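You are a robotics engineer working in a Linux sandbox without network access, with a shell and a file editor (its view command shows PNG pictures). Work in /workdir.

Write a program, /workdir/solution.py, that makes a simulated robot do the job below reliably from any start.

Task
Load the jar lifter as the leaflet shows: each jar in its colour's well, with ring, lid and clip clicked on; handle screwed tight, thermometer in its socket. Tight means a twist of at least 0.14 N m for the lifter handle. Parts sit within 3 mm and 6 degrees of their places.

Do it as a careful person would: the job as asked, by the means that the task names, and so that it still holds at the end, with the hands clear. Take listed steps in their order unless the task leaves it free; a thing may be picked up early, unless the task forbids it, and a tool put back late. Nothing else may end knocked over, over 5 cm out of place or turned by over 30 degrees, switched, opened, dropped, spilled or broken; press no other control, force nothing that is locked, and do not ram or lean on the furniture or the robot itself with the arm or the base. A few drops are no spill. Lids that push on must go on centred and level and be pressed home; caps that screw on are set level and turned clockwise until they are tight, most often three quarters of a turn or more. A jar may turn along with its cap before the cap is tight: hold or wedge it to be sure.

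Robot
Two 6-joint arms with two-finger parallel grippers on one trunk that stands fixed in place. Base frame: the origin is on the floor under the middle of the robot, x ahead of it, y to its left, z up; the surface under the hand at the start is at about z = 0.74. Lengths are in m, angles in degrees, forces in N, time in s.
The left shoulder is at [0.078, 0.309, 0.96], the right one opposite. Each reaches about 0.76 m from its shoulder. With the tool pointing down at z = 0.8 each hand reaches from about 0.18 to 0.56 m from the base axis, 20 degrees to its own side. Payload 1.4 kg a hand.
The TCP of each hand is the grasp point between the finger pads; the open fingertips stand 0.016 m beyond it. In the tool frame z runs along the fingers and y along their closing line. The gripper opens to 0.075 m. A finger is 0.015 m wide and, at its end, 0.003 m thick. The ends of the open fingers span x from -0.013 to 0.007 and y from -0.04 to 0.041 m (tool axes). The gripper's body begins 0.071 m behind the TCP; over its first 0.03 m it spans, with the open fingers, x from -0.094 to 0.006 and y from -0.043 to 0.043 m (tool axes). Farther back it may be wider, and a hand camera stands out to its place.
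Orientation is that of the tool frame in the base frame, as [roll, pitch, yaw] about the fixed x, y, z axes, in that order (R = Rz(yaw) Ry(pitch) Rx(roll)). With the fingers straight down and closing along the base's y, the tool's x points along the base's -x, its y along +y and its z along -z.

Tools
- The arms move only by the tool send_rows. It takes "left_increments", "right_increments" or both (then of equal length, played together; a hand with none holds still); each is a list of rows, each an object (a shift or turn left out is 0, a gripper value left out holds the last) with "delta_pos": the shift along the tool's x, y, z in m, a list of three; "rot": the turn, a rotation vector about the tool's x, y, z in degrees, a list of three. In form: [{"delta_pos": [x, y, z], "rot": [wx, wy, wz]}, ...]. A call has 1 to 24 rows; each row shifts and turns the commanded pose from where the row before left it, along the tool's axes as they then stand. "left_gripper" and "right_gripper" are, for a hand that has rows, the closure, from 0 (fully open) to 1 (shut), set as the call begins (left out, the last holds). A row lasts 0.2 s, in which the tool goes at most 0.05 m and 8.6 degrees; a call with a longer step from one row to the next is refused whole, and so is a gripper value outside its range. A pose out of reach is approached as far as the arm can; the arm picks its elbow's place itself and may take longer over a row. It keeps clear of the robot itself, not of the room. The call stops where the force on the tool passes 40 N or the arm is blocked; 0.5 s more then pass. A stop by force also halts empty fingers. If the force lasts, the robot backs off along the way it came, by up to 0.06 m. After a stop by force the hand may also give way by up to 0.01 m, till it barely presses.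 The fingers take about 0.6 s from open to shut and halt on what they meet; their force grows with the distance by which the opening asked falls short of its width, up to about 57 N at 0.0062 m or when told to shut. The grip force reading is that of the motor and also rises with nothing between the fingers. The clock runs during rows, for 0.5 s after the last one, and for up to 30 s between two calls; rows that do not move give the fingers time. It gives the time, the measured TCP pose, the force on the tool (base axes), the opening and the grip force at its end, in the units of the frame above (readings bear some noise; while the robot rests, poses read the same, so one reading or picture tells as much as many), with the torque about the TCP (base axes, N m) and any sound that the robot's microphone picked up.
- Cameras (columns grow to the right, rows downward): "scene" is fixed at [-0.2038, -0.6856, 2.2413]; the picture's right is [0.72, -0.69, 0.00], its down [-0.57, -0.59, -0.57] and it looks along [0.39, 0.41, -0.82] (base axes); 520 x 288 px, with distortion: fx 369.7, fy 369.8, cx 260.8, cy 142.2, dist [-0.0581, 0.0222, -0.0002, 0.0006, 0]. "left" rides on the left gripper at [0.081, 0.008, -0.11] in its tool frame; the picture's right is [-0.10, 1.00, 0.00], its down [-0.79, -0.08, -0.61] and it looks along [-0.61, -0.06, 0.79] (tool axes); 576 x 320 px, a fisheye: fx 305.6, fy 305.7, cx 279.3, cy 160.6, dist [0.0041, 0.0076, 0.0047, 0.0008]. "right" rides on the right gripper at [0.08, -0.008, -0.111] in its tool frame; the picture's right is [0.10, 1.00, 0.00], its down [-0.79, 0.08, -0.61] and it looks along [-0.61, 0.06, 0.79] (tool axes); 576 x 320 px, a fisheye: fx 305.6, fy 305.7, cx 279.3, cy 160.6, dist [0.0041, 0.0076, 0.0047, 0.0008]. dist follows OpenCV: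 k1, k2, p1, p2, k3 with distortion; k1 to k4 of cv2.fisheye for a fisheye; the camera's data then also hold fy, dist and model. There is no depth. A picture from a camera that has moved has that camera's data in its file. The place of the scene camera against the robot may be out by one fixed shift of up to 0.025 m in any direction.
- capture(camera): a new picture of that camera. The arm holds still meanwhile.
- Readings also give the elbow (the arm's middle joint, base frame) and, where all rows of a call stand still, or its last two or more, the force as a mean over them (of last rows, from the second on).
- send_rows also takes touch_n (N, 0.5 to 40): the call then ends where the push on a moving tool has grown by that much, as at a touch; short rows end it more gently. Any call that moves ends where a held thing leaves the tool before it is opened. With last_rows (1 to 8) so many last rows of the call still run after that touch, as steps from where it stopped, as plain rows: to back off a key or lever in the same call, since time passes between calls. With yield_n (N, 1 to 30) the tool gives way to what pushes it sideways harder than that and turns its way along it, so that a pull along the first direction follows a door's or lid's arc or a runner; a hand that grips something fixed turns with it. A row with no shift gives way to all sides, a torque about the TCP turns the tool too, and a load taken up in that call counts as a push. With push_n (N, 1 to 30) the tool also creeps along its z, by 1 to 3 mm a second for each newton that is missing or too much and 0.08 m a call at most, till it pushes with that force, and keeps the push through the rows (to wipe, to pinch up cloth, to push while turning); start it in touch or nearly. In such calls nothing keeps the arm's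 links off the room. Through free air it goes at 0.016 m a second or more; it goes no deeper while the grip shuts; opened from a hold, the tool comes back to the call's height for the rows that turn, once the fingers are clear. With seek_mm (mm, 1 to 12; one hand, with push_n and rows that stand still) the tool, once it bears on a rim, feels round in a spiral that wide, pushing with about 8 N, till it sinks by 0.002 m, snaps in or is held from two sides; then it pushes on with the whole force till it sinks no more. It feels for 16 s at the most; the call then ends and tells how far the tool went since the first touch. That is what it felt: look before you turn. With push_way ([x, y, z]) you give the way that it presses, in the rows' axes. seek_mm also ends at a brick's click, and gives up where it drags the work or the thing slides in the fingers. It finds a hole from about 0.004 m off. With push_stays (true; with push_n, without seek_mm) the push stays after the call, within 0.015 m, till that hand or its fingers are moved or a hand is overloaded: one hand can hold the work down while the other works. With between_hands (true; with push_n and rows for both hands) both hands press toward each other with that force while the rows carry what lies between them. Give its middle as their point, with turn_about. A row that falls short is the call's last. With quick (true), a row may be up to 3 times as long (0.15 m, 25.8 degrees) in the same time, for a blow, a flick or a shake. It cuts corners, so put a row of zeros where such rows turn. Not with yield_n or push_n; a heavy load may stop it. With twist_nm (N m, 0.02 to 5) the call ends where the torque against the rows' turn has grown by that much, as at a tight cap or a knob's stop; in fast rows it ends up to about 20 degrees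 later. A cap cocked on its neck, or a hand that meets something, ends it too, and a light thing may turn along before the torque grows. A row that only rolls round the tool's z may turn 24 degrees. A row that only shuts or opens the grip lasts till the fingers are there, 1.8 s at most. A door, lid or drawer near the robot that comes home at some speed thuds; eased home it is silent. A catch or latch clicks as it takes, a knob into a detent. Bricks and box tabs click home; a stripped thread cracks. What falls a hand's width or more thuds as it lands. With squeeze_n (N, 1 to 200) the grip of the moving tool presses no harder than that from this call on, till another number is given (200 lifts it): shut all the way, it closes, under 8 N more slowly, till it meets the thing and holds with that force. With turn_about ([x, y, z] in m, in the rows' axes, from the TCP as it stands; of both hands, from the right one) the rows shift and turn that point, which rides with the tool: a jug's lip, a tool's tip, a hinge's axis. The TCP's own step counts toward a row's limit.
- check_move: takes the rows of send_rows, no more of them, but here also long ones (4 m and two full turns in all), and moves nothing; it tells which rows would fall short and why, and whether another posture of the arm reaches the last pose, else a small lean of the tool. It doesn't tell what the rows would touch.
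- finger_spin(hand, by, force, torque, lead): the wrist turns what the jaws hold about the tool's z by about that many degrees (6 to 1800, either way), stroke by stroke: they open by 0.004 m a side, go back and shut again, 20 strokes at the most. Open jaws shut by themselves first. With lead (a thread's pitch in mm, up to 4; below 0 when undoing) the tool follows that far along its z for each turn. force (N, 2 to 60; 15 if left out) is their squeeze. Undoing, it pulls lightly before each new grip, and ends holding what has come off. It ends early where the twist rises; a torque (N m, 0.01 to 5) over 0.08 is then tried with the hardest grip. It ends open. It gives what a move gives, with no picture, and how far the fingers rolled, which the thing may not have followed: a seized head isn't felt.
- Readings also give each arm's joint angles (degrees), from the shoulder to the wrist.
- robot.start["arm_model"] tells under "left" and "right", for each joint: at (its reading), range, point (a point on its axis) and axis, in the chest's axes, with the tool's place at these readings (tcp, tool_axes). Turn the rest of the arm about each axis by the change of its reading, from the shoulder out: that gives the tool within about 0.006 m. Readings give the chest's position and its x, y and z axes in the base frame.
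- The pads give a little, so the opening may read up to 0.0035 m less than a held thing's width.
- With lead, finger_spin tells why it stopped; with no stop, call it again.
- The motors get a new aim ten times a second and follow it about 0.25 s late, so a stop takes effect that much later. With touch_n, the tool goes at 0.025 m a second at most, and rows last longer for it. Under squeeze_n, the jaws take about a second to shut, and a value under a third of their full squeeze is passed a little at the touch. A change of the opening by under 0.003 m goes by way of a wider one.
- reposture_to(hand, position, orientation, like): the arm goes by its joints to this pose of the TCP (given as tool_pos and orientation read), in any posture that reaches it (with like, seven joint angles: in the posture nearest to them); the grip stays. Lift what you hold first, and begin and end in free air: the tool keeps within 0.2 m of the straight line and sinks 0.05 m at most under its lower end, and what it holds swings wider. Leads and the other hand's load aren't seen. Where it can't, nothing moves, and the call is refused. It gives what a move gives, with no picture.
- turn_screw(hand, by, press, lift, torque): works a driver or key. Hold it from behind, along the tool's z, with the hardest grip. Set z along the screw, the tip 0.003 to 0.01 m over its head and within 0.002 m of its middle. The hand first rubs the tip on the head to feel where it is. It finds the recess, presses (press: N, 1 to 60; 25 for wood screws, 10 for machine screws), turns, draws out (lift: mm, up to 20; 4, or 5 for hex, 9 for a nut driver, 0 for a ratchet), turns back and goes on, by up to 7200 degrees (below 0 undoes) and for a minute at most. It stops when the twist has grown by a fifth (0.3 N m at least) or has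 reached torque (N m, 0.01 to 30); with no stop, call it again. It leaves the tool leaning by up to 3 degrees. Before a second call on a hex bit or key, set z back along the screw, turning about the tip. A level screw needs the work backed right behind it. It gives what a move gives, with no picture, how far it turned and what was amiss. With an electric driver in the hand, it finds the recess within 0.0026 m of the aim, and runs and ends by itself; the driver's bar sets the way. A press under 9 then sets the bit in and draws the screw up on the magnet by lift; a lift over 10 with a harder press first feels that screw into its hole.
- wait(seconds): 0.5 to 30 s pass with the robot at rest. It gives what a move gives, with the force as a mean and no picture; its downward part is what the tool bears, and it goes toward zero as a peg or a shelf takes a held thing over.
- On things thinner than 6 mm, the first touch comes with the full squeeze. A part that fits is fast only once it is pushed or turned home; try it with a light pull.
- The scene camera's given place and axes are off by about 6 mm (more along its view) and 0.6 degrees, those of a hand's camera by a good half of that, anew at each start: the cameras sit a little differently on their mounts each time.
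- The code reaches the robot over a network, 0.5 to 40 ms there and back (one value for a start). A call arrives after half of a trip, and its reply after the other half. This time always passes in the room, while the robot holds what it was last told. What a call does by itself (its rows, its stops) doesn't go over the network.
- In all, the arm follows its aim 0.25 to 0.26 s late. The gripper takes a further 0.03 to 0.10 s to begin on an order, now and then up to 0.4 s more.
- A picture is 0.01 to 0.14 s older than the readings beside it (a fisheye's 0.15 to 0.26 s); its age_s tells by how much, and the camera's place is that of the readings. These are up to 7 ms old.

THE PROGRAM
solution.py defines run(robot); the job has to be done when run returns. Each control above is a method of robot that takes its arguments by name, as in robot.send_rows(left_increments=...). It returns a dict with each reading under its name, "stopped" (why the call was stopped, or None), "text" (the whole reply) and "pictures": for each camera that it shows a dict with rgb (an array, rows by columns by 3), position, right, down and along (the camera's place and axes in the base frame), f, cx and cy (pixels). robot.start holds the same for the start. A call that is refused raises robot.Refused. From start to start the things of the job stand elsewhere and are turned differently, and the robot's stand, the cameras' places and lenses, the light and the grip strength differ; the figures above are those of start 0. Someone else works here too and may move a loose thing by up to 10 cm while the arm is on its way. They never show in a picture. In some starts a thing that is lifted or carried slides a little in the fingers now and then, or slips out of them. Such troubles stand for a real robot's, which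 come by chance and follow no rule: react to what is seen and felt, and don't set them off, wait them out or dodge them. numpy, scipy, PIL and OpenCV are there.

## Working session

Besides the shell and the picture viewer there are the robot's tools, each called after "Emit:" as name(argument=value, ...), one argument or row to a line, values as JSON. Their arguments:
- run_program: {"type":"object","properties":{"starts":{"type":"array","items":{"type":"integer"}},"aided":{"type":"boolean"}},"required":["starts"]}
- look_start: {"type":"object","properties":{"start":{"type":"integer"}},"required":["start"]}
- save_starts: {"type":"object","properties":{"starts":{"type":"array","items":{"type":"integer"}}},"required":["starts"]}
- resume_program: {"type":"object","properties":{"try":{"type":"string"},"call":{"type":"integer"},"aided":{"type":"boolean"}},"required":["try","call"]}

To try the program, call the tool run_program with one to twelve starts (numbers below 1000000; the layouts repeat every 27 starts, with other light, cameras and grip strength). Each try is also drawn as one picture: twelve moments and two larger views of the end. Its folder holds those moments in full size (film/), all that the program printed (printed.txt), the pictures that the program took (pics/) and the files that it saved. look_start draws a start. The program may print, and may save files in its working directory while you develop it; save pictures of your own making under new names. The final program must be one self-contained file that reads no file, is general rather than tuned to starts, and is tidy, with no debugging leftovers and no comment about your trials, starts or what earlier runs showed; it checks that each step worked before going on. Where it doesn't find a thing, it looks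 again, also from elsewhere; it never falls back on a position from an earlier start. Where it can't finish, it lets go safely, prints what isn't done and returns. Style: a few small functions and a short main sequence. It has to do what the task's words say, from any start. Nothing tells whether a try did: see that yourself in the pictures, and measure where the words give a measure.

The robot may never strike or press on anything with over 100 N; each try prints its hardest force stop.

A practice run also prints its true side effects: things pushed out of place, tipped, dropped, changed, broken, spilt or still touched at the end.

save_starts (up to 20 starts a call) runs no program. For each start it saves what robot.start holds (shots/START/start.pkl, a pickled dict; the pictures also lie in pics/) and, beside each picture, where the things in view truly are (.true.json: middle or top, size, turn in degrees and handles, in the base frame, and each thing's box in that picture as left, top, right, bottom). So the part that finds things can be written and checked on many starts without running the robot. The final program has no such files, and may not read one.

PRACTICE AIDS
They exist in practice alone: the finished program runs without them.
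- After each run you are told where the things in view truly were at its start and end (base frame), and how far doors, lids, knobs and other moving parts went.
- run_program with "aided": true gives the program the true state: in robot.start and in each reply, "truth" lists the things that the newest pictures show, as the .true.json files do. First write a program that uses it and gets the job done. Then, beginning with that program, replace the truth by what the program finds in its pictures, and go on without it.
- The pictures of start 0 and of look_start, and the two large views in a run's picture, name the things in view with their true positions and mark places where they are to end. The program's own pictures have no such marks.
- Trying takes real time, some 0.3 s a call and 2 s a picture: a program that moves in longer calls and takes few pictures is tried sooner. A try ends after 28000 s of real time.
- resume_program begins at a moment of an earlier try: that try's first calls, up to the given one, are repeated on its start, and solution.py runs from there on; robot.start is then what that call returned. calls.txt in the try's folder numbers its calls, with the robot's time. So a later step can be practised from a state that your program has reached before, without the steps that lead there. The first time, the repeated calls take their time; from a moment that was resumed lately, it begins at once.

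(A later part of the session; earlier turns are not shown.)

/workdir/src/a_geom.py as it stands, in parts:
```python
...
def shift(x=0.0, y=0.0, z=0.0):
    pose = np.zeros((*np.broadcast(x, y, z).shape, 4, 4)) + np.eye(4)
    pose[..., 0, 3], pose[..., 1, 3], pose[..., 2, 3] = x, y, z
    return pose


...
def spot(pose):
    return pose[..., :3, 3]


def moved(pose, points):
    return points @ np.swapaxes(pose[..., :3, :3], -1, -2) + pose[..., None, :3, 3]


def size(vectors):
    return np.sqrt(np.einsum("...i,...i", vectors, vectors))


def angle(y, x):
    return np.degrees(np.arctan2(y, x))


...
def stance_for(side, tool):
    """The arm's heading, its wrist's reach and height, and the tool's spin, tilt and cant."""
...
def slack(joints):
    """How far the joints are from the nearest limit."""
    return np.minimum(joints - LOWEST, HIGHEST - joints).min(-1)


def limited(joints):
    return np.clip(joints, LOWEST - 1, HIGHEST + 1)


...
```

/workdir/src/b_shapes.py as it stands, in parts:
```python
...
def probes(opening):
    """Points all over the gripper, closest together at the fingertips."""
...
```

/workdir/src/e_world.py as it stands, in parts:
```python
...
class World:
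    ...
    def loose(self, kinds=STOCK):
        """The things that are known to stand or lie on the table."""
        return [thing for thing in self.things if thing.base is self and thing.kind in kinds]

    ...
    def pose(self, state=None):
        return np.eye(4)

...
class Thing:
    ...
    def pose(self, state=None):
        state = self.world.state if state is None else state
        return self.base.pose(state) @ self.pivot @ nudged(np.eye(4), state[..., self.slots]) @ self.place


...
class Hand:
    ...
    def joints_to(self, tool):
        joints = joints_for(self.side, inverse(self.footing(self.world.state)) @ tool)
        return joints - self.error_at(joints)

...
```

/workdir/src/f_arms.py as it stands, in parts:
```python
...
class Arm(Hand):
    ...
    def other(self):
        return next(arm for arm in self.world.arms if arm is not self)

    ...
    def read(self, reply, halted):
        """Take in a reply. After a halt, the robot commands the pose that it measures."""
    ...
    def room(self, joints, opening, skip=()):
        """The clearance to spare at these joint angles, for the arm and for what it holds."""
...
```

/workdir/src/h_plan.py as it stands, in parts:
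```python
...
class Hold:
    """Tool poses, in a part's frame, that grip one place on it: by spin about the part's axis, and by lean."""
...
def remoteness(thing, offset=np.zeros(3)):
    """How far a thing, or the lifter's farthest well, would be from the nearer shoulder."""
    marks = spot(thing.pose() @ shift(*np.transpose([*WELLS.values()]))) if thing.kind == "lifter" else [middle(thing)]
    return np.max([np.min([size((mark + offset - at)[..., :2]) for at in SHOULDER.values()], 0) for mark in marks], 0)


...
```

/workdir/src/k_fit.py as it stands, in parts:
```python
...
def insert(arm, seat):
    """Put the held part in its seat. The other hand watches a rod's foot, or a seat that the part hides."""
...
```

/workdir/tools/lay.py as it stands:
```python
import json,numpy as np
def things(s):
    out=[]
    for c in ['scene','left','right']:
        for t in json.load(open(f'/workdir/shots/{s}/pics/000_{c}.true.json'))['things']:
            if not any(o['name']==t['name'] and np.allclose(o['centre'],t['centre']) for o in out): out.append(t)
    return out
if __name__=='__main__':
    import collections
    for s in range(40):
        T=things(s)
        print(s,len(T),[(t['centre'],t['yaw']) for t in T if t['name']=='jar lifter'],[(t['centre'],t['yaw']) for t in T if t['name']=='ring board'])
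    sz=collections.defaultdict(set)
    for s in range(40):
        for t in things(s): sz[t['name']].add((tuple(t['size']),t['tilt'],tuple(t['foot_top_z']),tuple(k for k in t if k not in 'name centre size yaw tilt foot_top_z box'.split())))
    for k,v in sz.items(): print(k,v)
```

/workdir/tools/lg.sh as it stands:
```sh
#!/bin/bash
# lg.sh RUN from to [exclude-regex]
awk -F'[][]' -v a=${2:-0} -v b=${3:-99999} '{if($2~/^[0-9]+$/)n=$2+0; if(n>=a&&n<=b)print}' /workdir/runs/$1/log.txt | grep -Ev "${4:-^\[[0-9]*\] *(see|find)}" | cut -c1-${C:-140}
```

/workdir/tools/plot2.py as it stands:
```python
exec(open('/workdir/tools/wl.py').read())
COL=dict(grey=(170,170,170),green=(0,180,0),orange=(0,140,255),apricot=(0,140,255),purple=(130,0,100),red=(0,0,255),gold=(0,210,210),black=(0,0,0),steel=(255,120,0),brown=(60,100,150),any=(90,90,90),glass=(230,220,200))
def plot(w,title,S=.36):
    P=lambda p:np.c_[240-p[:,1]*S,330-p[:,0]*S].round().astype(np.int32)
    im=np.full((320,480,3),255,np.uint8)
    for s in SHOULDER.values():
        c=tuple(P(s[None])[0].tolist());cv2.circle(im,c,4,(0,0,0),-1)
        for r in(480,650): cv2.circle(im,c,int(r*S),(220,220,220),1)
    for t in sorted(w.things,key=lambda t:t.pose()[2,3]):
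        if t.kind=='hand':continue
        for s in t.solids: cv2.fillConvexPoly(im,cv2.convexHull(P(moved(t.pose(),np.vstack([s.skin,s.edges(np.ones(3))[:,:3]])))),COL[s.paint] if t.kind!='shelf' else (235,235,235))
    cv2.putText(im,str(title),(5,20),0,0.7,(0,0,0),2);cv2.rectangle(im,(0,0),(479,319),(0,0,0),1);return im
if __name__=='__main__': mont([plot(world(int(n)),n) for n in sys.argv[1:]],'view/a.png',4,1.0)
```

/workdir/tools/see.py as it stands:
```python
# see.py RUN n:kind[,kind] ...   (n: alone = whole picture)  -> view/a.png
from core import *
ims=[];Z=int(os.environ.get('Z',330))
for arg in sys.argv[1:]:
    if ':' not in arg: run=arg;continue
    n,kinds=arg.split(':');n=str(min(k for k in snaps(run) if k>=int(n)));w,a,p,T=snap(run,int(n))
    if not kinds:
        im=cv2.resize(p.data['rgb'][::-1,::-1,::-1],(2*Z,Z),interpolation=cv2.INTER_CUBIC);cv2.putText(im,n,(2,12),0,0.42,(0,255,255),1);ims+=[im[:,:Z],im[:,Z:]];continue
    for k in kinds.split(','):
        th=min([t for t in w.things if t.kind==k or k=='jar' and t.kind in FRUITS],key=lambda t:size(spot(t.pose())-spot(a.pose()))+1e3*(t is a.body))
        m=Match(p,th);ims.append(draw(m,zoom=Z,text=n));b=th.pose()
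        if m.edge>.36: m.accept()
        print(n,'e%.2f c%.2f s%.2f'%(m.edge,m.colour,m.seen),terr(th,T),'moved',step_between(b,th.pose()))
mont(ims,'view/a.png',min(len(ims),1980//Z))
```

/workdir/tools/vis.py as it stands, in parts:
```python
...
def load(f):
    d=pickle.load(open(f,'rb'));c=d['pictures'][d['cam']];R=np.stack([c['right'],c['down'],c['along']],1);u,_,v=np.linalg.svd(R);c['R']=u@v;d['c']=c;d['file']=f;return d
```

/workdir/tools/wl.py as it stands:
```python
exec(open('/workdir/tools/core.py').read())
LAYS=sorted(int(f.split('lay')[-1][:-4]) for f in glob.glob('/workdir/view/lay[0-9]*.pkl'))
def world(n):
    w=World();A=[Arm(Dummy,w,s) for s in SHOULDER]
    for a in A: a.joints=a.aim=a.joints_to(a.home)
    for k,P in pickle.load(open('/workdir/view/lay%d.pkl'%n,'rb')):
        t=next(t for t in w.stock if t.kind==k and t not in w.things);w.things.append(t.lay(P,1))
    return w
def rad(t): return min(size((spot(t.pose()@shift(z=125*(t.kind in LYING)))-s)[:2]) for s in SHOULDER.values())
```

```bash
cd /workdir; for r in 18 20; do grep -E "STROKE|HOME|INSPECT" runs/024_start$r/log.txt | cut -c1-130; done; C=150 tools/lg.sh 024_start17 66 520 | head -70
```

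```text
[273] HOME T [-3.8 -4.8 5.5 1.2 1.3 174.3] Fz [1.4 -0.4 -0.1 -5.8] 
[300] STROKE 108 20 [0, 6, 5, 2, 6, 3] err[3.6 2.8 0.4] at[452 114 103] t0/0.0 y42 [452 114 21] t0/0.0 y-89
[312] STROKE 108 20 [2, 3, 4, 1, 0, 0] err[3.4 2.8 -0.1] at[452 114 103] t0/0.0 y-63 [452 114 21] t0/0.0 y-89
[324] STROKE 108 20 [0, -3, 2, -1, 3, -1] err[3.3 2.8 0.6] at[452 114 102] t0/0.0 y-169 [452 114 21] t0/0.0 y-89
[336] STROKE 108 20 [5, 4, 4, 3, 4, -5] err[3.2 2.8 0.4] at[452 114 102] t0/0.0 y85 [452 114 21] t0/0.0 y-89
[348] STROKE 108 20 [3, 5, 1, 6, 1, 4] err[3.2 2.8 0.1] at[452 114 102] t0/0.0 y-21 [452 114 21] t0/0.0 y-89
[360] STROKE 108 20 [-1, 5, 1, 4, 1, 2] err[3.1 2.8 -0.0] at[452 114 102] t0/0.0 y-128 [452 114 21] t0/0.0 y-89
[372] STROKE 108 20 [-5, 4, 0, 2, -2, -2] err[3.0 2.8 0.5] at[452 114 101] t0/0.0 y125 [452 114 21] t0/0.0 y-89
[384] STROKE 108 20 [6, 8, 1, 8, 4, 6] err[3.0 2.8 0.2] at[452 114 101] t0/0.0 y22 [452 114 21] t0/0.0 y-89
[394] STROKE 108 20 [3, 5, 6, 7, 7, 1] err[2.9 2.7 -0.1] at[452 114 101] t0/0.0 y-86 [452 114 21] t0/0.0 y-89
[405] STROKE 108 20 [-3, 3, 5, 2, 0, -4] err[2.9 2.7 0.7] at[452 114 100] t0/0.0 y167 [452 114 21] t0/0.0 y-89
[415] STROKE 108 20 [5, 7, 7, 4, 5, 3] err[2.9 2.7 0.2] at[452 114 100] t0/0.0 y64 [452 114 21] t0/0.0 y-89
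[427] STROKE 108 20 [3, 3, 4, 5, 5, 2] err[2.8 2.7 0.0] at[452 114 100] t0/0.0 y-43 [452 114 21] t0/0.0 y-89
[439] STROKE 108 20 [-2, 1, 0, 12, 16, 4] err[2.8 2.7 0.8] at[452 114 99] t0/0.0 y-150 [452 114 21] t0/0.0 y-89
[449] STROKE 108 20 [9, 33, 27, 15, 22, -2] err[2.8 2.7 0.5] at[452 114 99] t0/0.0 y116 [452 114 21] t0/0.0 y-89
[460] STROKE 108 24 [2, 30, 19, 25, 40, 0] err[2.8 1.7 0.3] at[452 115 99] t0/0.0 y107 [452 115 21] t0/0.0 y-89
[469] INSPECT F [-5.6 4.7 1.1 -0.1 -0.2 0.0]
[516] STROKE 126 20 [3, 28, 18, 18, 14, 1] err[1.4 0.8 0.2] at[446 120 99] t0/0.0 y99 [446 120 21] t0/0.0 y-97
[304] HOME T [-1.3 -3.6 5.0 -0.6 -0.7 -167.5] Fz [1.8 0.8 0.1 -5.7] 
[326] STROKE 126 20 [-5, 5, -1, 6, 3, 4] err[-8.0 -1.7 -0.5] at[431 -8 103] t0/0.0 y103 [431 -8 21] t0/0.0 y-90
[338] STROKE 126 20 [-6, 5, 4, 5, 2, 5] err[-8.0 -1.8 -0.6] at[431 -8 103] t0/0.0 y-21 [431 -8 21] t0/0.0 y-90
[351] STROKE 126 20 [1, 3, 4, -1, 3, 2] err[-8.1 -1.8 -0.0] at[431 -8 102] t0/0.0 y-146 [431 -8 21] t0/0.0 y-90
[364] STROKE 126 20 [-6, 2, 7, 10, 3, 0] err[-8.1 -1.9 -0.3] at[431 -8 102] t0/0.0 y88 [431 -8 21] t0/0.0 y-90
[374] STROKE 126 20 [3, 3, 5, 6, 4, 2] err[-8.1 -1.9 -0.7] at[431 -8 102] t0/0.0 y-37 [431 -8 21] t0/0.0 y-90
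[387] STROKE 126 20 [3, 4, 2, 0, 1, 1] err[-8.1 -1.9 0.0] at[431 -8 101] t0/0.0 y-163 [431 -8 21] t0/0.0 y-90
[397] STROKE 126 20 [2, 5, 9, -1, 5, 2] err[-8.2 -2.0 -0.4] at[431 -8 101] t0/0.0 y75 [431 -8 21] t0/0.0 y-90
[410] STROKE 126 20 [1, 2, 2, 3, 5, -2] err[-8.2 -2.0 -0.8] at[431 -8 101] t0/0.0 y-51 [431 -8 21] t0/0.0 y-90
[421] STROKE 126 20 [-6, 4, 6, 4, 2, 1] err[-8.2 -2.0 -0.1] at[431 -8 100] t0/0.0 y-176 [431 -8 21] t0/0.0 y-90
[434] STROKE 126 20 [0, 5, 2, 4, 5, 1] err[-8.2 -2.0 -0.4] at[431 -8 100] t0/0.0 y58 [431 -8 21] t0/0.0 y-90
[447] STROKE 126 20 [-1, 4, 6, 7, 20, 3] err[-8.2 -2.0 -0.8] at[431 -8 100] t0/0.0 y-67 [431 -8 21] t0/0.0 y-90
[459] STROKE 126 20 [0, 31, 28, 18, 21, -4] err[-8.2 -2.0 -0.1] at[431 -8 99] t0/0.0 y169 [431 -8 21] t0/0.0 y-90
[472] STROKE 126 24 [-6, 33, 19, 23, 31, 4] err[-8.2 -2.0 -0.3] at[431 -8 99] t0/0.0 y162 [431 -8 21] t0/0.0 y-90
[485] INSPECT F [-3.1 -3.5 1.5 -0.4 -0.3 0.0]
[86] AT [-3.2 -3.1 -6.9 0.5 -0.5 2.1] q [-7 92 -62 -94 2 -72] cant55 droop [1.2 0.1 6.9 -0.2 -0.4 0.1]
[97] > recover 
[106] > survey 
[131] > uncover lid2
[131] > rake lid2
[131] SHOVE L r748 c9156 [-47.1 28.0] tilt65
[131] SHOVE R r748 c769 [1.2 -48.5] tilt61
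[135] SETBACK rake the lid is not where it was
[135] SETBACK the lid is not where it was
[135] > recover 
[140] > survey 
[166] > uncover lid2
[166] > rake lid2
[166] SHOVE L r748 c9175 [-46.4 29.4] tilt65
[166] SHOVE R r748 c756 [-13.4 50.6] tilt64
[189] AT [-0.5 1.3 -0.7 -0.1 -2.2 0.1] q [0 91 -58 -101 11 64] cant55 droop [-0.2 1.2 5.5 0.0 -0.0 0.0]
[205] > recover 
[214] > survey 
[237] > uncover lid2
[237] > rake lid2
[237] SHOVE L r743 c8475 [-44.9 30.6] tilt65
[237] SHOVE R r743 c759 [1.6 -19.3] tilt58
[260] AT [0.0 -0.0 -1.3 -0.5 -5.4 -0.4] q [10 87 -54 -99 11 66] cant53 droop [0.2 3.9 11.9 0.0 -0.6 0.1]
[264] > recover 
[270] > survey 
[293] > uncover lid2
[293] > rake lid2
[293] SHOVE L r749 c8822 [-45.0 31.5] tilt65
[293] SHOVE R r749 c760 [-8.8 31.0] tilt65
[316] AT [0.1 -1.0 -1.6 0.2 -1.6 -1.0] q [2 92 -60 -100 10 63] cant54 droop [-2.3 1.7 3.6 -0.2 0.3 0.2]
[323] > recover 
[332] > survey 
[355] > uncover lid2
[355] > rake lid2
[355] SHOVE L r755 c8625 [-47.9 26.9] tilt65
[355] SHOVE R r755 c815 [2.0 -18.8] tilt63
[355] SETBACK rake the lid can't be drawn nearer
[355] SETBACK the lid can't be drawn nearer
[355] > recover 
[359] > survey 
[385] > uncover lid2
[385] > rake lid2
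[385] SHOVE L r756 c8621 [-45.2 29.9] tilt65
[385] SHOVE R r756 c819 [2.8 -24.2] tilt64
[385] SETBACK rake the lid can't be drawn nearer
[385] SETBACK the lid can't be drawn nearer
[385] > recover 
[389] > survey 
[412] > pick handle <R w14 lean119 c0.7> 0
[428] AT [-0.6 -0.7 -0.2 -0.4 0.4 0.7] q [14 64 -30 -69 1 -1] cant0 droop [-3.5 1.6 -3.5 -0.4 0.5 0.1]
[431] > put_down R 
[436] > release R [268 -399 7] .. R
[442] < release T
[443] > pick handle <R w32 lean49 c1.1> 2
[452] AT [-0.7 -0.7 -0.4 0.0 -0.3 -0.4] q [31 44 27 -46 -26 35] cant0 droop [-0.7 1.1 2.7 -0.3 0.1 0.3]
[455] > insert R [handle/lift]
[460] > observe L [458.5 -102.5 35.2] (lifter handle)
[468] < observe T
[482] AIM [0.0 0.0] [1.3 1.1 14.1 -0.2 -1.0 -137.1] calls 8
[490] HOME T [-2.4 0.2 6.4 0.5 -0.2 162.3] Fz [3.5 0.9 0.7 -6.2] 
[490] > release R [458 -103 30] .. L
[493]  !! ['right hand out of reach, approached as far as the arm can: row 6 (row 6: the arm would meet the other arm; short by 0.005 m and 0.0 degree
[495]  !! ['right hand out of reach, approached as far as the arm can: row 1 (row 1: the arm would meet the other arm; short by 0.014 m and 1.0 degree
[496] < release T
[496] SEATED [handle/lift] [0.0 0.0 4.5 -0.0 0.0 -0.0]
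[496] > tighten [handle/lift]
[511] STROKE 126 20 [-1, 3, 2, 2, 2, -3] err[-1.5 -2.8 -0.1] at[460 -100 103] t0/0.0 y95 [460 -100 21] t0/0.0 y-90
[520] > clear_away 
[520] cap
[520] cpu 425.85
```

```bash
cd /workdir; C=150 tools/lg.sh 024_start17 60 135 'see . (ring|clip|board|block|.* jar|therm|handle|lifter)|find (ring|clip|board|.* jar|lid[01]|lifter)' | head -50; python3 tools/plot2.py 17 0 12 21; python3 - <<'E'
import sys;sys.path.insert(0,'tools')
from lay import things
import numpy as np
for n in range(27):
    print(n,[(t['name'].split()[-1],round(min(np.hypot(t['centre'][0]-.06,t['centre'][1]-s) for s in(.3,-.3))*1000)) for t in things(n) if min(np.hypot(t['centre'][0]-.06,t['centre'][1]-s) for s in(.3,-.3))>.66 and t['name'].split()[-1] in('lid','clip','jar','ring','handle','thermometer')],end='; ')
E
```

```text
[63] find block T 0.71 err[0.7 -0.6 -0.0] at[625 -300 19] t0/0.0 y-90
[63] find lid2 T 0.73 err[-2.5 -3.5 0.5] at[804 -314 7] t0/0.0 y81
[63] find handle T 0.73 err[-0.9 -2.3 -0.2] at[628 -157 12] t86/85.7 y109
[63] find thermometer T 0.69 err[0.4 -2.8 0.4] at[664 -218 12] t82/83.4 y-114
[63] > fill [handle/lift]
[63] > uncover lid2
[63] > rake lid2
[63] SHOVE L r742 c9755 [-42.7 34.7] tilt65
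[63] SHOVE R r742 c750 [-9.4 51.8] tilt61
[67]  see R lid2 T m0.72 c0.39 s0.49 z1.0 [-0.1 0.4 0.0 0.0 0.0] err[-2.1 -3.3 0.5] at[804 -314 7] t0/0.0 y81
[69]  see R lid2 T m0.64 c0.28 s0.66 z0.8 [0.4 -0.0 0.0 -0.0 0.0] err[-0.8 -3.4 0.5] at[804 -314 7] t0/0.0 y81
[76]  see R lid2 T m0.55 c0.34 s0.95 z2.0 [-0.1 0.4 0.0 -0.0 -0.0] err[-1.9 -8.1 0.5] at[805 -309 7] t0/0.0 y81
[81]  see R lid2 F m0.42 c0.25 s0.90 z1.9 [0.0 0.0 0.0 0.0 0.0] err[-1.9 -8.1 0.5] at[805 -309 7] t0/0.0 y81
[86]  see R lid2 T m0.53 c0.27 s0.94 z3.3 [0.1 0.4 -0.0 -0.0 -0.0] err[-1.8 -7.7 0.5] at[805 -309 7] t0/0.0 y81
[86] AT [-3.2 -3.1 -6.9 0.5 -0.5 2.1] q [-7 92 -62 -94 2 -72] cant55 droop [1.2 0.1 6.9 -0.2 -0.4 0.1]
[97] > recover 
[106] > survey 
[131] find block T 0.72 err[-1.0 -2.7 -0.0] at[618 -302 19] t0/0.0 y-86
[131] find lid2 T 0.59 err[-2.6 -3.9 0.5] at[810 -263 7] t0/0.0 y66
[131] find handle T 0.71 err[-0.2 -3.4 -1.0] at[628 -157 12] t86/85.3 y109
[131] find thermometer T 0.72 err[-0.1 -3.8 0.6] at[664 -218 12] t82/83.8 y-114
[131] > uncover lid2
[131] > rake lid2
[131] SHOVE L r748 c9156 [-47.1 28.0] tilt65
[131] SHOVE R r748 c769 [1.2 -48.5] tilt61
[135]  see R lid2 F m0.09 c0.00 s1.00 z0.6 [0.0 0.0 0.0 0.0 0.0] err[-2.6 -4.0 0.5] at[810 -263 7] t0/0.0 y66
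[135] find lid2 F 0.20 
[135] SETBACK rake the lid is not where it was
[135] SETBACK the lid is not where it was
[135] > recover 
0 [('lid', 683)]; 1 []; 2 []; 3 []; 4 []; 5 [('handle', 760)]; 6 []; 7 []; 8 []; 9 [('thermometer', 746)]; 10 []; 11 [('handle', 666)]; 12 []; 13 [('lid', 687)]; 14 [('handle', 675)]; 15 [('lid', 690)]; 16 []; 17 [('lid', 744)]; 18 [('lid', 676), ('handle', 692)]; 19 []; 20 []; 21 [('lid', 718)]; 22 [('thermometer', 712)]; 23 [('jar', 690), ('handle', 660)]; 24 []; 25 [('jar', 664), ('thermometer', 712)]; 26 []; 
```

View /workdir/view/a.png

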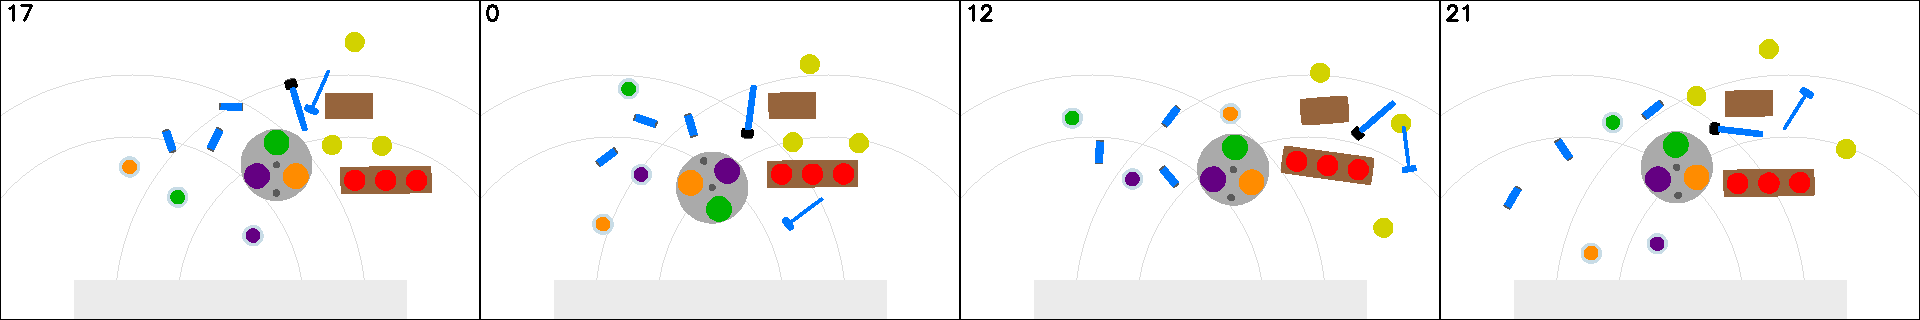

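```bash
cd /workdir; cat > /tmp/t.py <<'E'
exec(open('/workdir/tools/wl.py').read())
np.set_printoptions(precision=0)
for n in (17,21):
  w=world(n);t=max(w.loose(['lid']),key=rad);a=w.arms[1];print(n,spot(t.pose()),remoteness(t))
  for z,depth,fl in ((8,11,2.5),(8,15,2.5),(8,19,4)):
    h=Hold('lid',shift(z=z),53,depth,fl,0,0);T=t.pose()@h.tools;q=a.joints_to(T);s=slack(q);k=stance_for('right',T)[...,1].argmin(0);i=np.arange(len(k))
    print(' depth',depth,'lean',angle(-h.tools[0,:,2,0],-h.tools[0,:,2,2])[-7:],'j3',q[k,i,2][-7:],'dist',size(stance_for('right',T)[k,i,1:3])[-7:],'room',a.room(limited(q[k,i]),66,[t,a.other.body])[-7:],'tip',moved(h.tools[0,-3],probes(0)[:4:2])[:,::2].ravel())
E
python3 /tmp/t.py; Z=330 python3 tools/see.py 024_start17 69: 135: 189:
```

```text
17 [ 801. -317.   -0.] 741.2449865937502
 depth 11 lean [30. 35. 40. 45. 50. 55. 60.] j3 [-76. -76. -76. -76. -76. -76. -76.] dist [632. 612. 592. 573. 556. 540. 527.] room [-65. -67. -70. -72. -75. -78. -84.] tip [ 8. 13. -1.  2.]
 depth 15 lean [30. 35. 40. 45. 50. 55. 60.] j3 [-76. -76. -76. -76. -76. -76. -76.] dist [632. 611. 590. 571. 554. 538. 524.] room [-64. -66. -69. -72. -75. -78. -85.] tip [ 6. 14. -3.  3.]
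 depth 19 lean [30. 35. 40. 45. 50. 55. 60.] j3 [-76. -76. -76. -76. -76. -76. -76.] dist [631. 610. 589. 570. 552. 535. 521.] room [-60. -63. -65. -68. -71. -75. -82.] tip [ 4. 17. -5.  7.]
21 [ 782. -245.   -0.] 723.9318494397553
 depth 11 lean [30. 35. 40. 45. 50. 55. 60.] j3 [-76. -76. -76. -76. -76. -76. -57.] dist [615. 594. 574. 556. 538. 523. 509.] room [-65. -67. -69. -72. -75. -79. -31.] tip [ 8. 13. -1.  2.]
 depth 15 lean [30. 35. 40. 45. 50. 55. 60.] j3 [-76. -76. -76. -76. -76. -76. -54.] dist [614. 593. 573. 554. 536. 521. 507.] room [-63. -66. -69. -72. -75. -79. -31.] tip [ 6. 14. -3.  3.]
 depth 19 lean [30. 35. 40. 45. 50. 55. 60.] j3 [-76. -76. -76. -76. -76. -76. -51.] dist [614. 593. 572. 552. 534. 518. 504.] room [-60. -62. -65. -68. -71. -76. -27.] tip [ 4. 17. -5.  7.]
```

View /workdir/view/a.png

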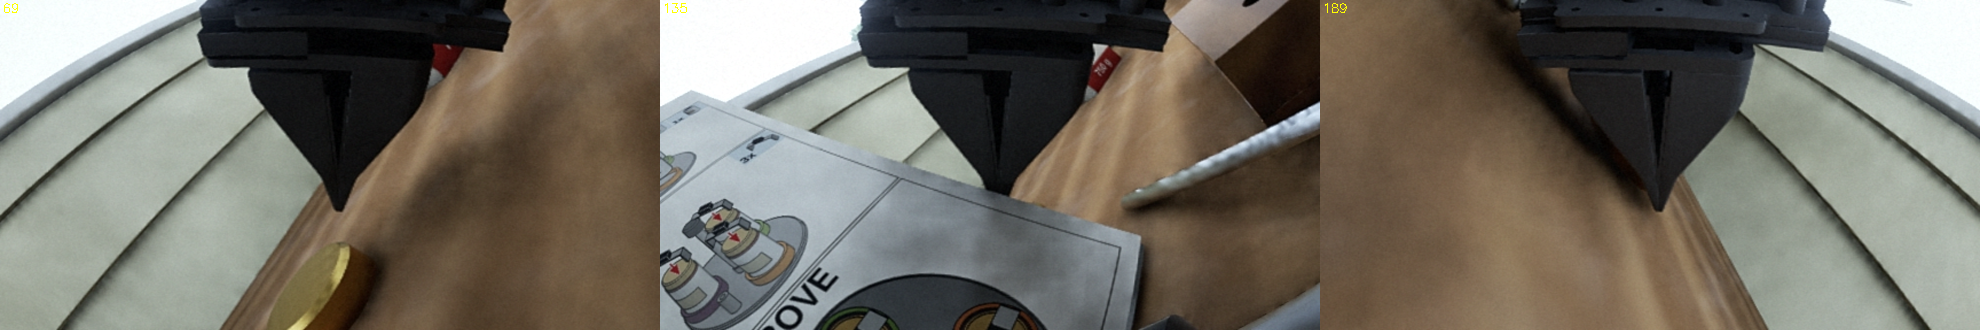

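```bash
cd /workdir; python3 - <<'E'
import sys;sys.path.insert(0,'tools')
from lay import things
for n in range(27):
    print(n,[(t['name'].split()[-1][:4],[round(1000*x) for x in t['centre'][:2]],round(t['yaw']),t['tilt'],round(t['foot_top_z'][1]*1000-740)) for t in things(n) if t['name'].split()[-1] not in('lid','clip','jar','ring','handle','thermometer','lifter','board','block')])
print([t for t in things(17) if t['name'].split()[-1] not in('lid','clip','jar','ring','handle','thermometer','lifter','board','block')])
E
python3 -c "
import cv2,numpy as np
a=[cv2.resize(cv2.imread(f),None,fx=1.8,fy=1.8,interpolation=2) for f in ('shots/17/pics/000_scene.png','shots/21/pics/000_scene.png')];cv2.imwrite('view/a.png',np.hstack(a))"; ls runs/024_start17/film
```

```text
0 []
1 []
2 []
3 []
4 []
5 []
6 []
7 []
8 []
9 []
10 []
11 []
12 []
13 []
14 []
15 []
16 []
17 []
18 []
19 []
20 []
21 []
22 []
23 []
24 []
25 []
26 []
[]
00_0s.png
01_50s.png
02_94s.png
03_147s.png
04_240s.png
05_334s.png
06_488s.png
07_676s.png
08_931s.png
09_1118s.png
10_1312s.png
11_1501s.png
```

View /workdir/view/a.png

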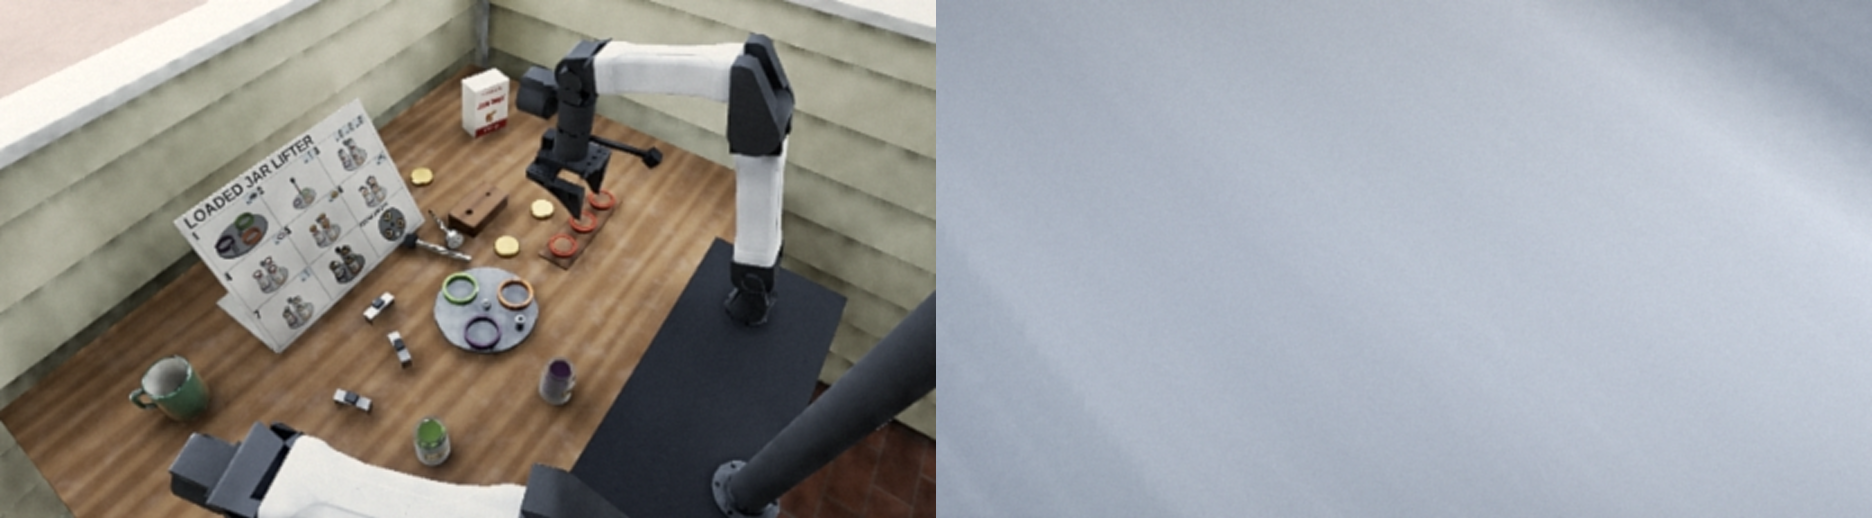

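```bash
cd /workdir; cat tools/lay.py; grep -l leaflet bak/*/* tools/*.py | head -20; python3 - <<'E'
import pickle,gzip,glob,collections
D=collections.defaultdict(dict)
for r in sorted(glob.glob('runs/01[5-9]*')+glob.glob('runs/02[0-4]*')):
    n=int(r.split('start')[1])
    for f in sorted(glob.glob(r+'/snap*.pkl'))[:28]:
        try: T=pickle.load(gzip.open(f))['truth']
        except Exception: break
        for t in T:
            if t['name'].split()[-1] not in('lid','clip','jar','ring','handle','thermometer','lifter','board','block'): D[n%27,n][t['name']]=t
for k in sorted(D): print(k,[(t['name'].split()[-1][:4],[round(1000*x) for x in t['centre'][:2]],round(t['yaw'])) for _,t in sorted(D[k].items())])
print(D[17,17])
E
```

```text
import json,numpy as np
def things(s):
    out=[]
    for c in ['scene','left','right']:
        for t in json.load(open(f'/workdir/shots/{s}/pics/000_{c}.true.json'))['things']:
            if not any(o['name']==t['name'] and np.allclose(o['centre'],t['centre']) for o in out): out.append(t)
    return out
if __name__=='__main__':
    import collections
    for s in range(40):
        T=things(s)
        print(s,len(T),[(t['centre'],t['yaw']) for t in T if t['name']=='jar lifter'],[(t['centre'],t['yaw']) for t in T if t['name']=='ring board'])
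    sz=collections.defaultdict(set)
    for s in range(40):
        for t in things(s): sz[t['name']].add((tuple(t['size']),t['tilt'],tuple(t['foot_top_z']),tuple(k for k in t if k not in 'name centre size yaw tilt foot_top_z box'.split())))
    for k,v in sz.items(): print(k,v)
bak/src_023/h_plan.py
bak/src_024/h_plan.py
tools/f1.py
(0, 0) [('leaf', [832, 69], -93), ('cup', [774, 485], 60)]
(0, 27) [('box', [805, -470], -110), ('cup', [774, 485], 60)]
(1, 1) [('cup', [774, 485], 60)]
(2, 2) [('cup', [774, 485], 60)]
(3, 3) [('leaf', [828, 32], -92)]
(4, 31) [('leaf', [843, 228], -80), ('cup', [774, 585], 60)]
(5, 5) [('leaf', [880, 160], -83)]
(6, 6) [('cup', [774, 435], 60)]
(8, 8) [('leaf', [848, -40], -91)]
(9, 9) [('leaf', [837, 201], -94)]
(10, 10) [('leaf', [808, 128], -88), ('cup', [774, 585], 60)]
(11, 11) [('leaf', [846, 67], -96)]
(12, 39) [('cup', [774, 385], 60)]
(13, 40) [('box', [805, -520], -110)]
(14, 41) [('leaf', [838, 131], -94)]
(15, 15) [('leaf', [826, 160], -85), ('cup', [774, 585], 60)]
(15, 42) [('leaf', [826, 160], -85), ('cup', [774, 585], 60)]
(16, 43) [('leaf', [898, 205], -103)]
(17, 44) [('box', [805, -570], -110)]
(18, 18) [('box', [805, -370], -110), ('leaf', [845, 195], -89)]
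(18, 45) [('leaf', [845, 195], -89), ('cup', [774, 585], 60)]
(20, 20) [('leaf', [827, 154], -82), ('cup', [774, 485], 60)]
(21, 21) [('leaf', [834, 130], -94), ('cup', [774, 485], 60)]
(21, 48) [('leaf', [834, 130], -94), ('cup', [774, 485], 60)]
(23, 23) [('leaf', [908, 191], -97)]
(24, 24) [('leaf', [814, 108], -91)]
(25, 25) [('leaf', [881, 130], -87)]
(26, 53) [('leaf', [853, 205], -80), ('cup', [774, 585], 60)]
{}
```

```bash
cd /workdir; python3 - <<'E'
import pickle,gzip,glob,collections
D={}
for r in glob.glob('runs/024*')+glob.glob('runs/016*'):
    for f in sorted(glob.glob(r+'/snap*.pkl'))[:70 if '17' in r else 24]:
        for t in pickle.load(gzip.open(f))['truth']:
            if t['name'].split()[-1] in('leaflet','cup','box'): D[t['name'],r[-2:]=='17']=t
for v in D.items(): print(v)
E
python3 -c "
import cv2,numpy as np,glob
a=[cv2.imread(f) for f in sorted(glob.glob('runs/024_start17/film/*'))[4:8]];print(a[0].shape);cv2.imwrite('view/a.png',np.vstack([np.hstack(a[:2]),np.hstack(a[2:])]))"
```

```text
(('leaflet', False), {'name': 'leaflet', 'centre': [0.834, 0.13, 0.873], 'size': [0.42, 0.193, 0.265], 'yaw': -94.0, 'tilt': 0, 'foot_top_z': [0.74, 1.005]})
(('stoneware cup', False), {'name': 'stoneware cup', 'centre': [0.774, 0.485, 0.786], 'size': [0.112, 0.076, 0.092], 'yaw': 60.0, 'tilt': 0, 'foot_top_z': [0.74, 0.832]})
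(('jam sugar box', False), {'name': 'jam sugar box', 'centre': [0.805, -0.52, 0.81], 'size': [0.1, 0.06, 0.14], 'yaw': -110.0, 'tilt': 0, 'foot_top_z': [0.74, 0.88]})
(400, 640, 3)
```

View /workdir/view/a.png

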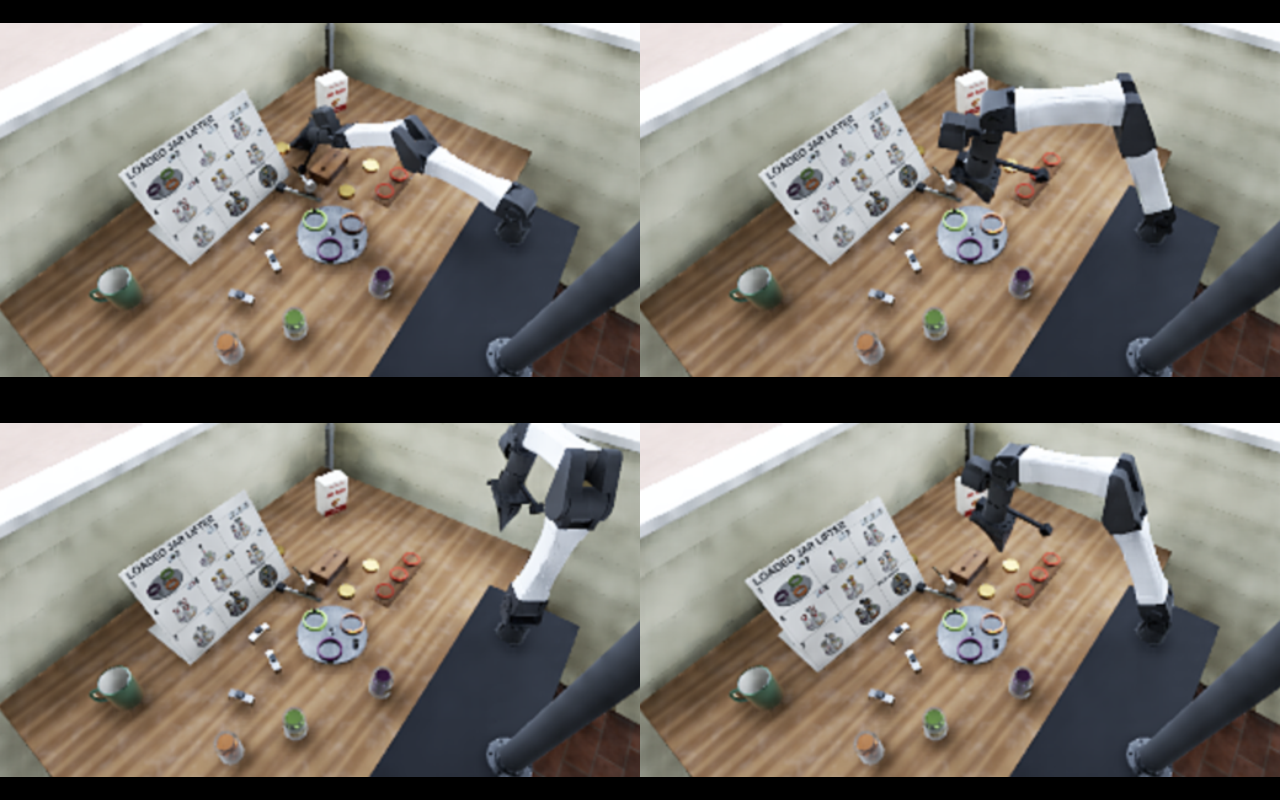

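```bash
cd /workdir; C=135 tools/lg.sh 024_start5 60 520 'see |find (ring|clip|board|.* jar|lid|lifter)|> (survey|recover|uncover)' | head -70
```

```text
[65] find block T 0.67 [735 -159 0]
[65] find handle T 0.69 err[-4.1 -0.0 -0.3] at[777 -47 12] t86/85.6 y-122
[65] find thermometer T 0.69 err[-2.1 -0.9 0.4] at[381 -168 12] t82/83.6 y-27
[65] > fill [handle/lift]
[65] > rake handle
[65] SHOVE L r723 c851 [-4.3 54.3] tilt65
[65] SHOVE R r723 c849 [-40.6 -12.5] tilt65
[65] SETBACK rake the handle can't be drawn nearer
[96] find block T 0.73 [734 -159 0]
[96] find handle T 0.70 err[-3.4 -1.3 -0.6] at[777 -47 12] t86/85.7 y-122
[96] find thermometer T 0.71 err[-1.9 -1.7 -0.6] at[381 -168 12] t82/83.0 y-27
[96] > rake handle
[96] SHOVE L r723 c732 [-18.4 -11.3] tilt56
[96] SHOVE R r723 c847 [17.8 -51.7] tilt65
[111] AT [-0.5 0.4 -0.4 0.2 -0.5 0.3] q [-20 88 -58 -89 -4 97] cant55 droop [-0.2 -1.5 1.0 0.0 -0.1 -0.1]
[151] find block T 0.73 err[-3.0 -0.7 -0.0] at[737 -158 19] t0/0.0 y-83
[151] find handle T 0.67 err[-3.4 -0.1 -1.5] at[767 -66 12] t86/84.8 y-176
[151] find thermometer T 0.67 err[-1.3 -2.2 -0.6] at[381 -168 12] t82/82.1 y-27
[151] > rake handle
[151] SHOVE L r699 c818 [1.5 55.0] tilt64
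[151] SHOVE R r699 c696 [-47.4 27.7] tilt64
[170] AT [0.7 1.0 -0.4 -1.2 -0.6 -0.5] q [16 84 -51 -96 6 -41] cant41 droop [-1.5 2.9 -2.6 -0.0 0.2 0.3]
[217] find block T 0.73 err[-2.4 -1.3 -0.0] at[737 -158 19] t0/0.0 y-83
[217] find handle T 0.69 err[-3.7 -2.0 -0.7] at[772 -53 12] t86/85.7 y-122
[217] find thermometer T 0.66 err[-2.5 -2.1 -0.4] at[381 -168 12] t82/82.6 y-27
[217] > rake handle
[217] SHOVE L r713 c820 [13.1 53.0] tilt62
[217] SHOVE R r713 c739 [-1.8 -25.0] tilt64
[229] AT [0.4 0.1 -0.6 0.4 -0.7 -0.1] q [18 90 -63 -89 17 -32] cant39 droop [0.3 0.7 -1.6 -0.2 0.2 -0.0]
[271] find block T 0.73 err[-3.5 -0.5 -0.0] at[737 -158 19] t0/0.1 y-83
[271] find handle T 0.68 err[-4.6 -1.5 -0.5] at[781 -64 12] t86/85.8 y-117
[271] find thermometer T 0.66 err[-2.6 -2.9 -0.1] at[381 -168 12] t82/82.8 y-27
[271] > rake handle
[271] SHOVE L r712 c784 [-7.3 -13.4] tilt59
[271] SHOVE R r712 c729 [-16.1 11.9] tilt61
[294] AT [0.9 2.4 2.5 0.9 -0.2 -1.0] q [18 88 -63 -83 18 52] cant34 droop [-0.3 -1.0 -2.4 0.0 0.1 -0.2]
[338] find block T 0.71 err[-3.1 -1.0 -0.0] at[737 -158 19] t0/0.1 y-83
[338] find handle T 0.68 err[-3.8 -1.1 -1.4] at[762 -60 12] t86/85.1 y-133
[338] find thermometer T 0.69 err[-1.8 -3.0 -1.1] at[381 -168 12] t82/82.0 y-27
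[338] > rake handle
[338] SHOVE L r709 c777 [13.7 51.9] tilt61
[338] SHOVE R r709 c708 [-34.7 42.6] tilt65
[351] AT [-0.1 0.1 -0.3 -1.3 -1.1 0.9] q [15 87 -55 -94 13 -43] cant46 droop [1.9 -1.0 -0.9 -0.3 -0.2 -0.2]
[394] find block T 0.72 err[-2.7 -1.6 -0.0] at[737 -158 19] t0/0.1 y-83
[394] find handle T 0.64 err[-6.0 -3.0 1.6] at[741 -33 12] t86/87.6 y-147
[394] find thermometer T 0.68 err[-2.8 -2.3 -0.8] at[381 -168 12] t82/82.6 y-27
[394] > rake handle
[394] SHOVE L r705 c673 [-41.9 35.4] tilt48
[394] SHOVE R r705 c716 [-11.6 23.5] tilt55
[403] AT [-0.8 0.9 -0.3 0.0 -0.1 0.1] q [-22 84 -59 -74 7 98] cant47 droop [0.5 0.1 -1.8 -0.0 -0.1 0.0]
[452] find block T 0.70 err[-3.5 -1.1 -0.0] at[737 -158 19] t0/0.1 y-83
[452] find handle T 0.64 err[-3.6 -0.9 -1.2] at[730 -2 12] t86/85.8 y-116
[452] find thermometer T 0.66 err[-2.1 -3.3 -0.7] at[381 -168 12] t82/82.9 y-27
[452] > pick apricot jar <L w56 lean40 c1.0>
[469] AT [-0.3 0.7 -0.4 0.6 -0.4 -0.6] q [-30 61 -30 -73 0 -5] cant1 droop [-0.1 0.0 -1.1 0.0 0.0 -0.0]
[472] > put_down L None
[477] > release L [292 -163 0] .. L
[483] < release T
[484] > pick handle <L w32 lean-42 c2.1> 0
[505] AT [-2.8 0.6 2.4 -0.1 0.0 -0.4] q [-25 73 -45 -74 -1 -4] cant0 droop [2.5 -1.5 3.1 -0.4 -0.3 -0.1]
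[507]  !! stopped in row 12 (left hand): the held thing left the tool; the commanded pose is now the []
[507] SETBACK pick the handle slipped out
[520] > clear_away 
[520] cap
[520] cpu 430.54
```

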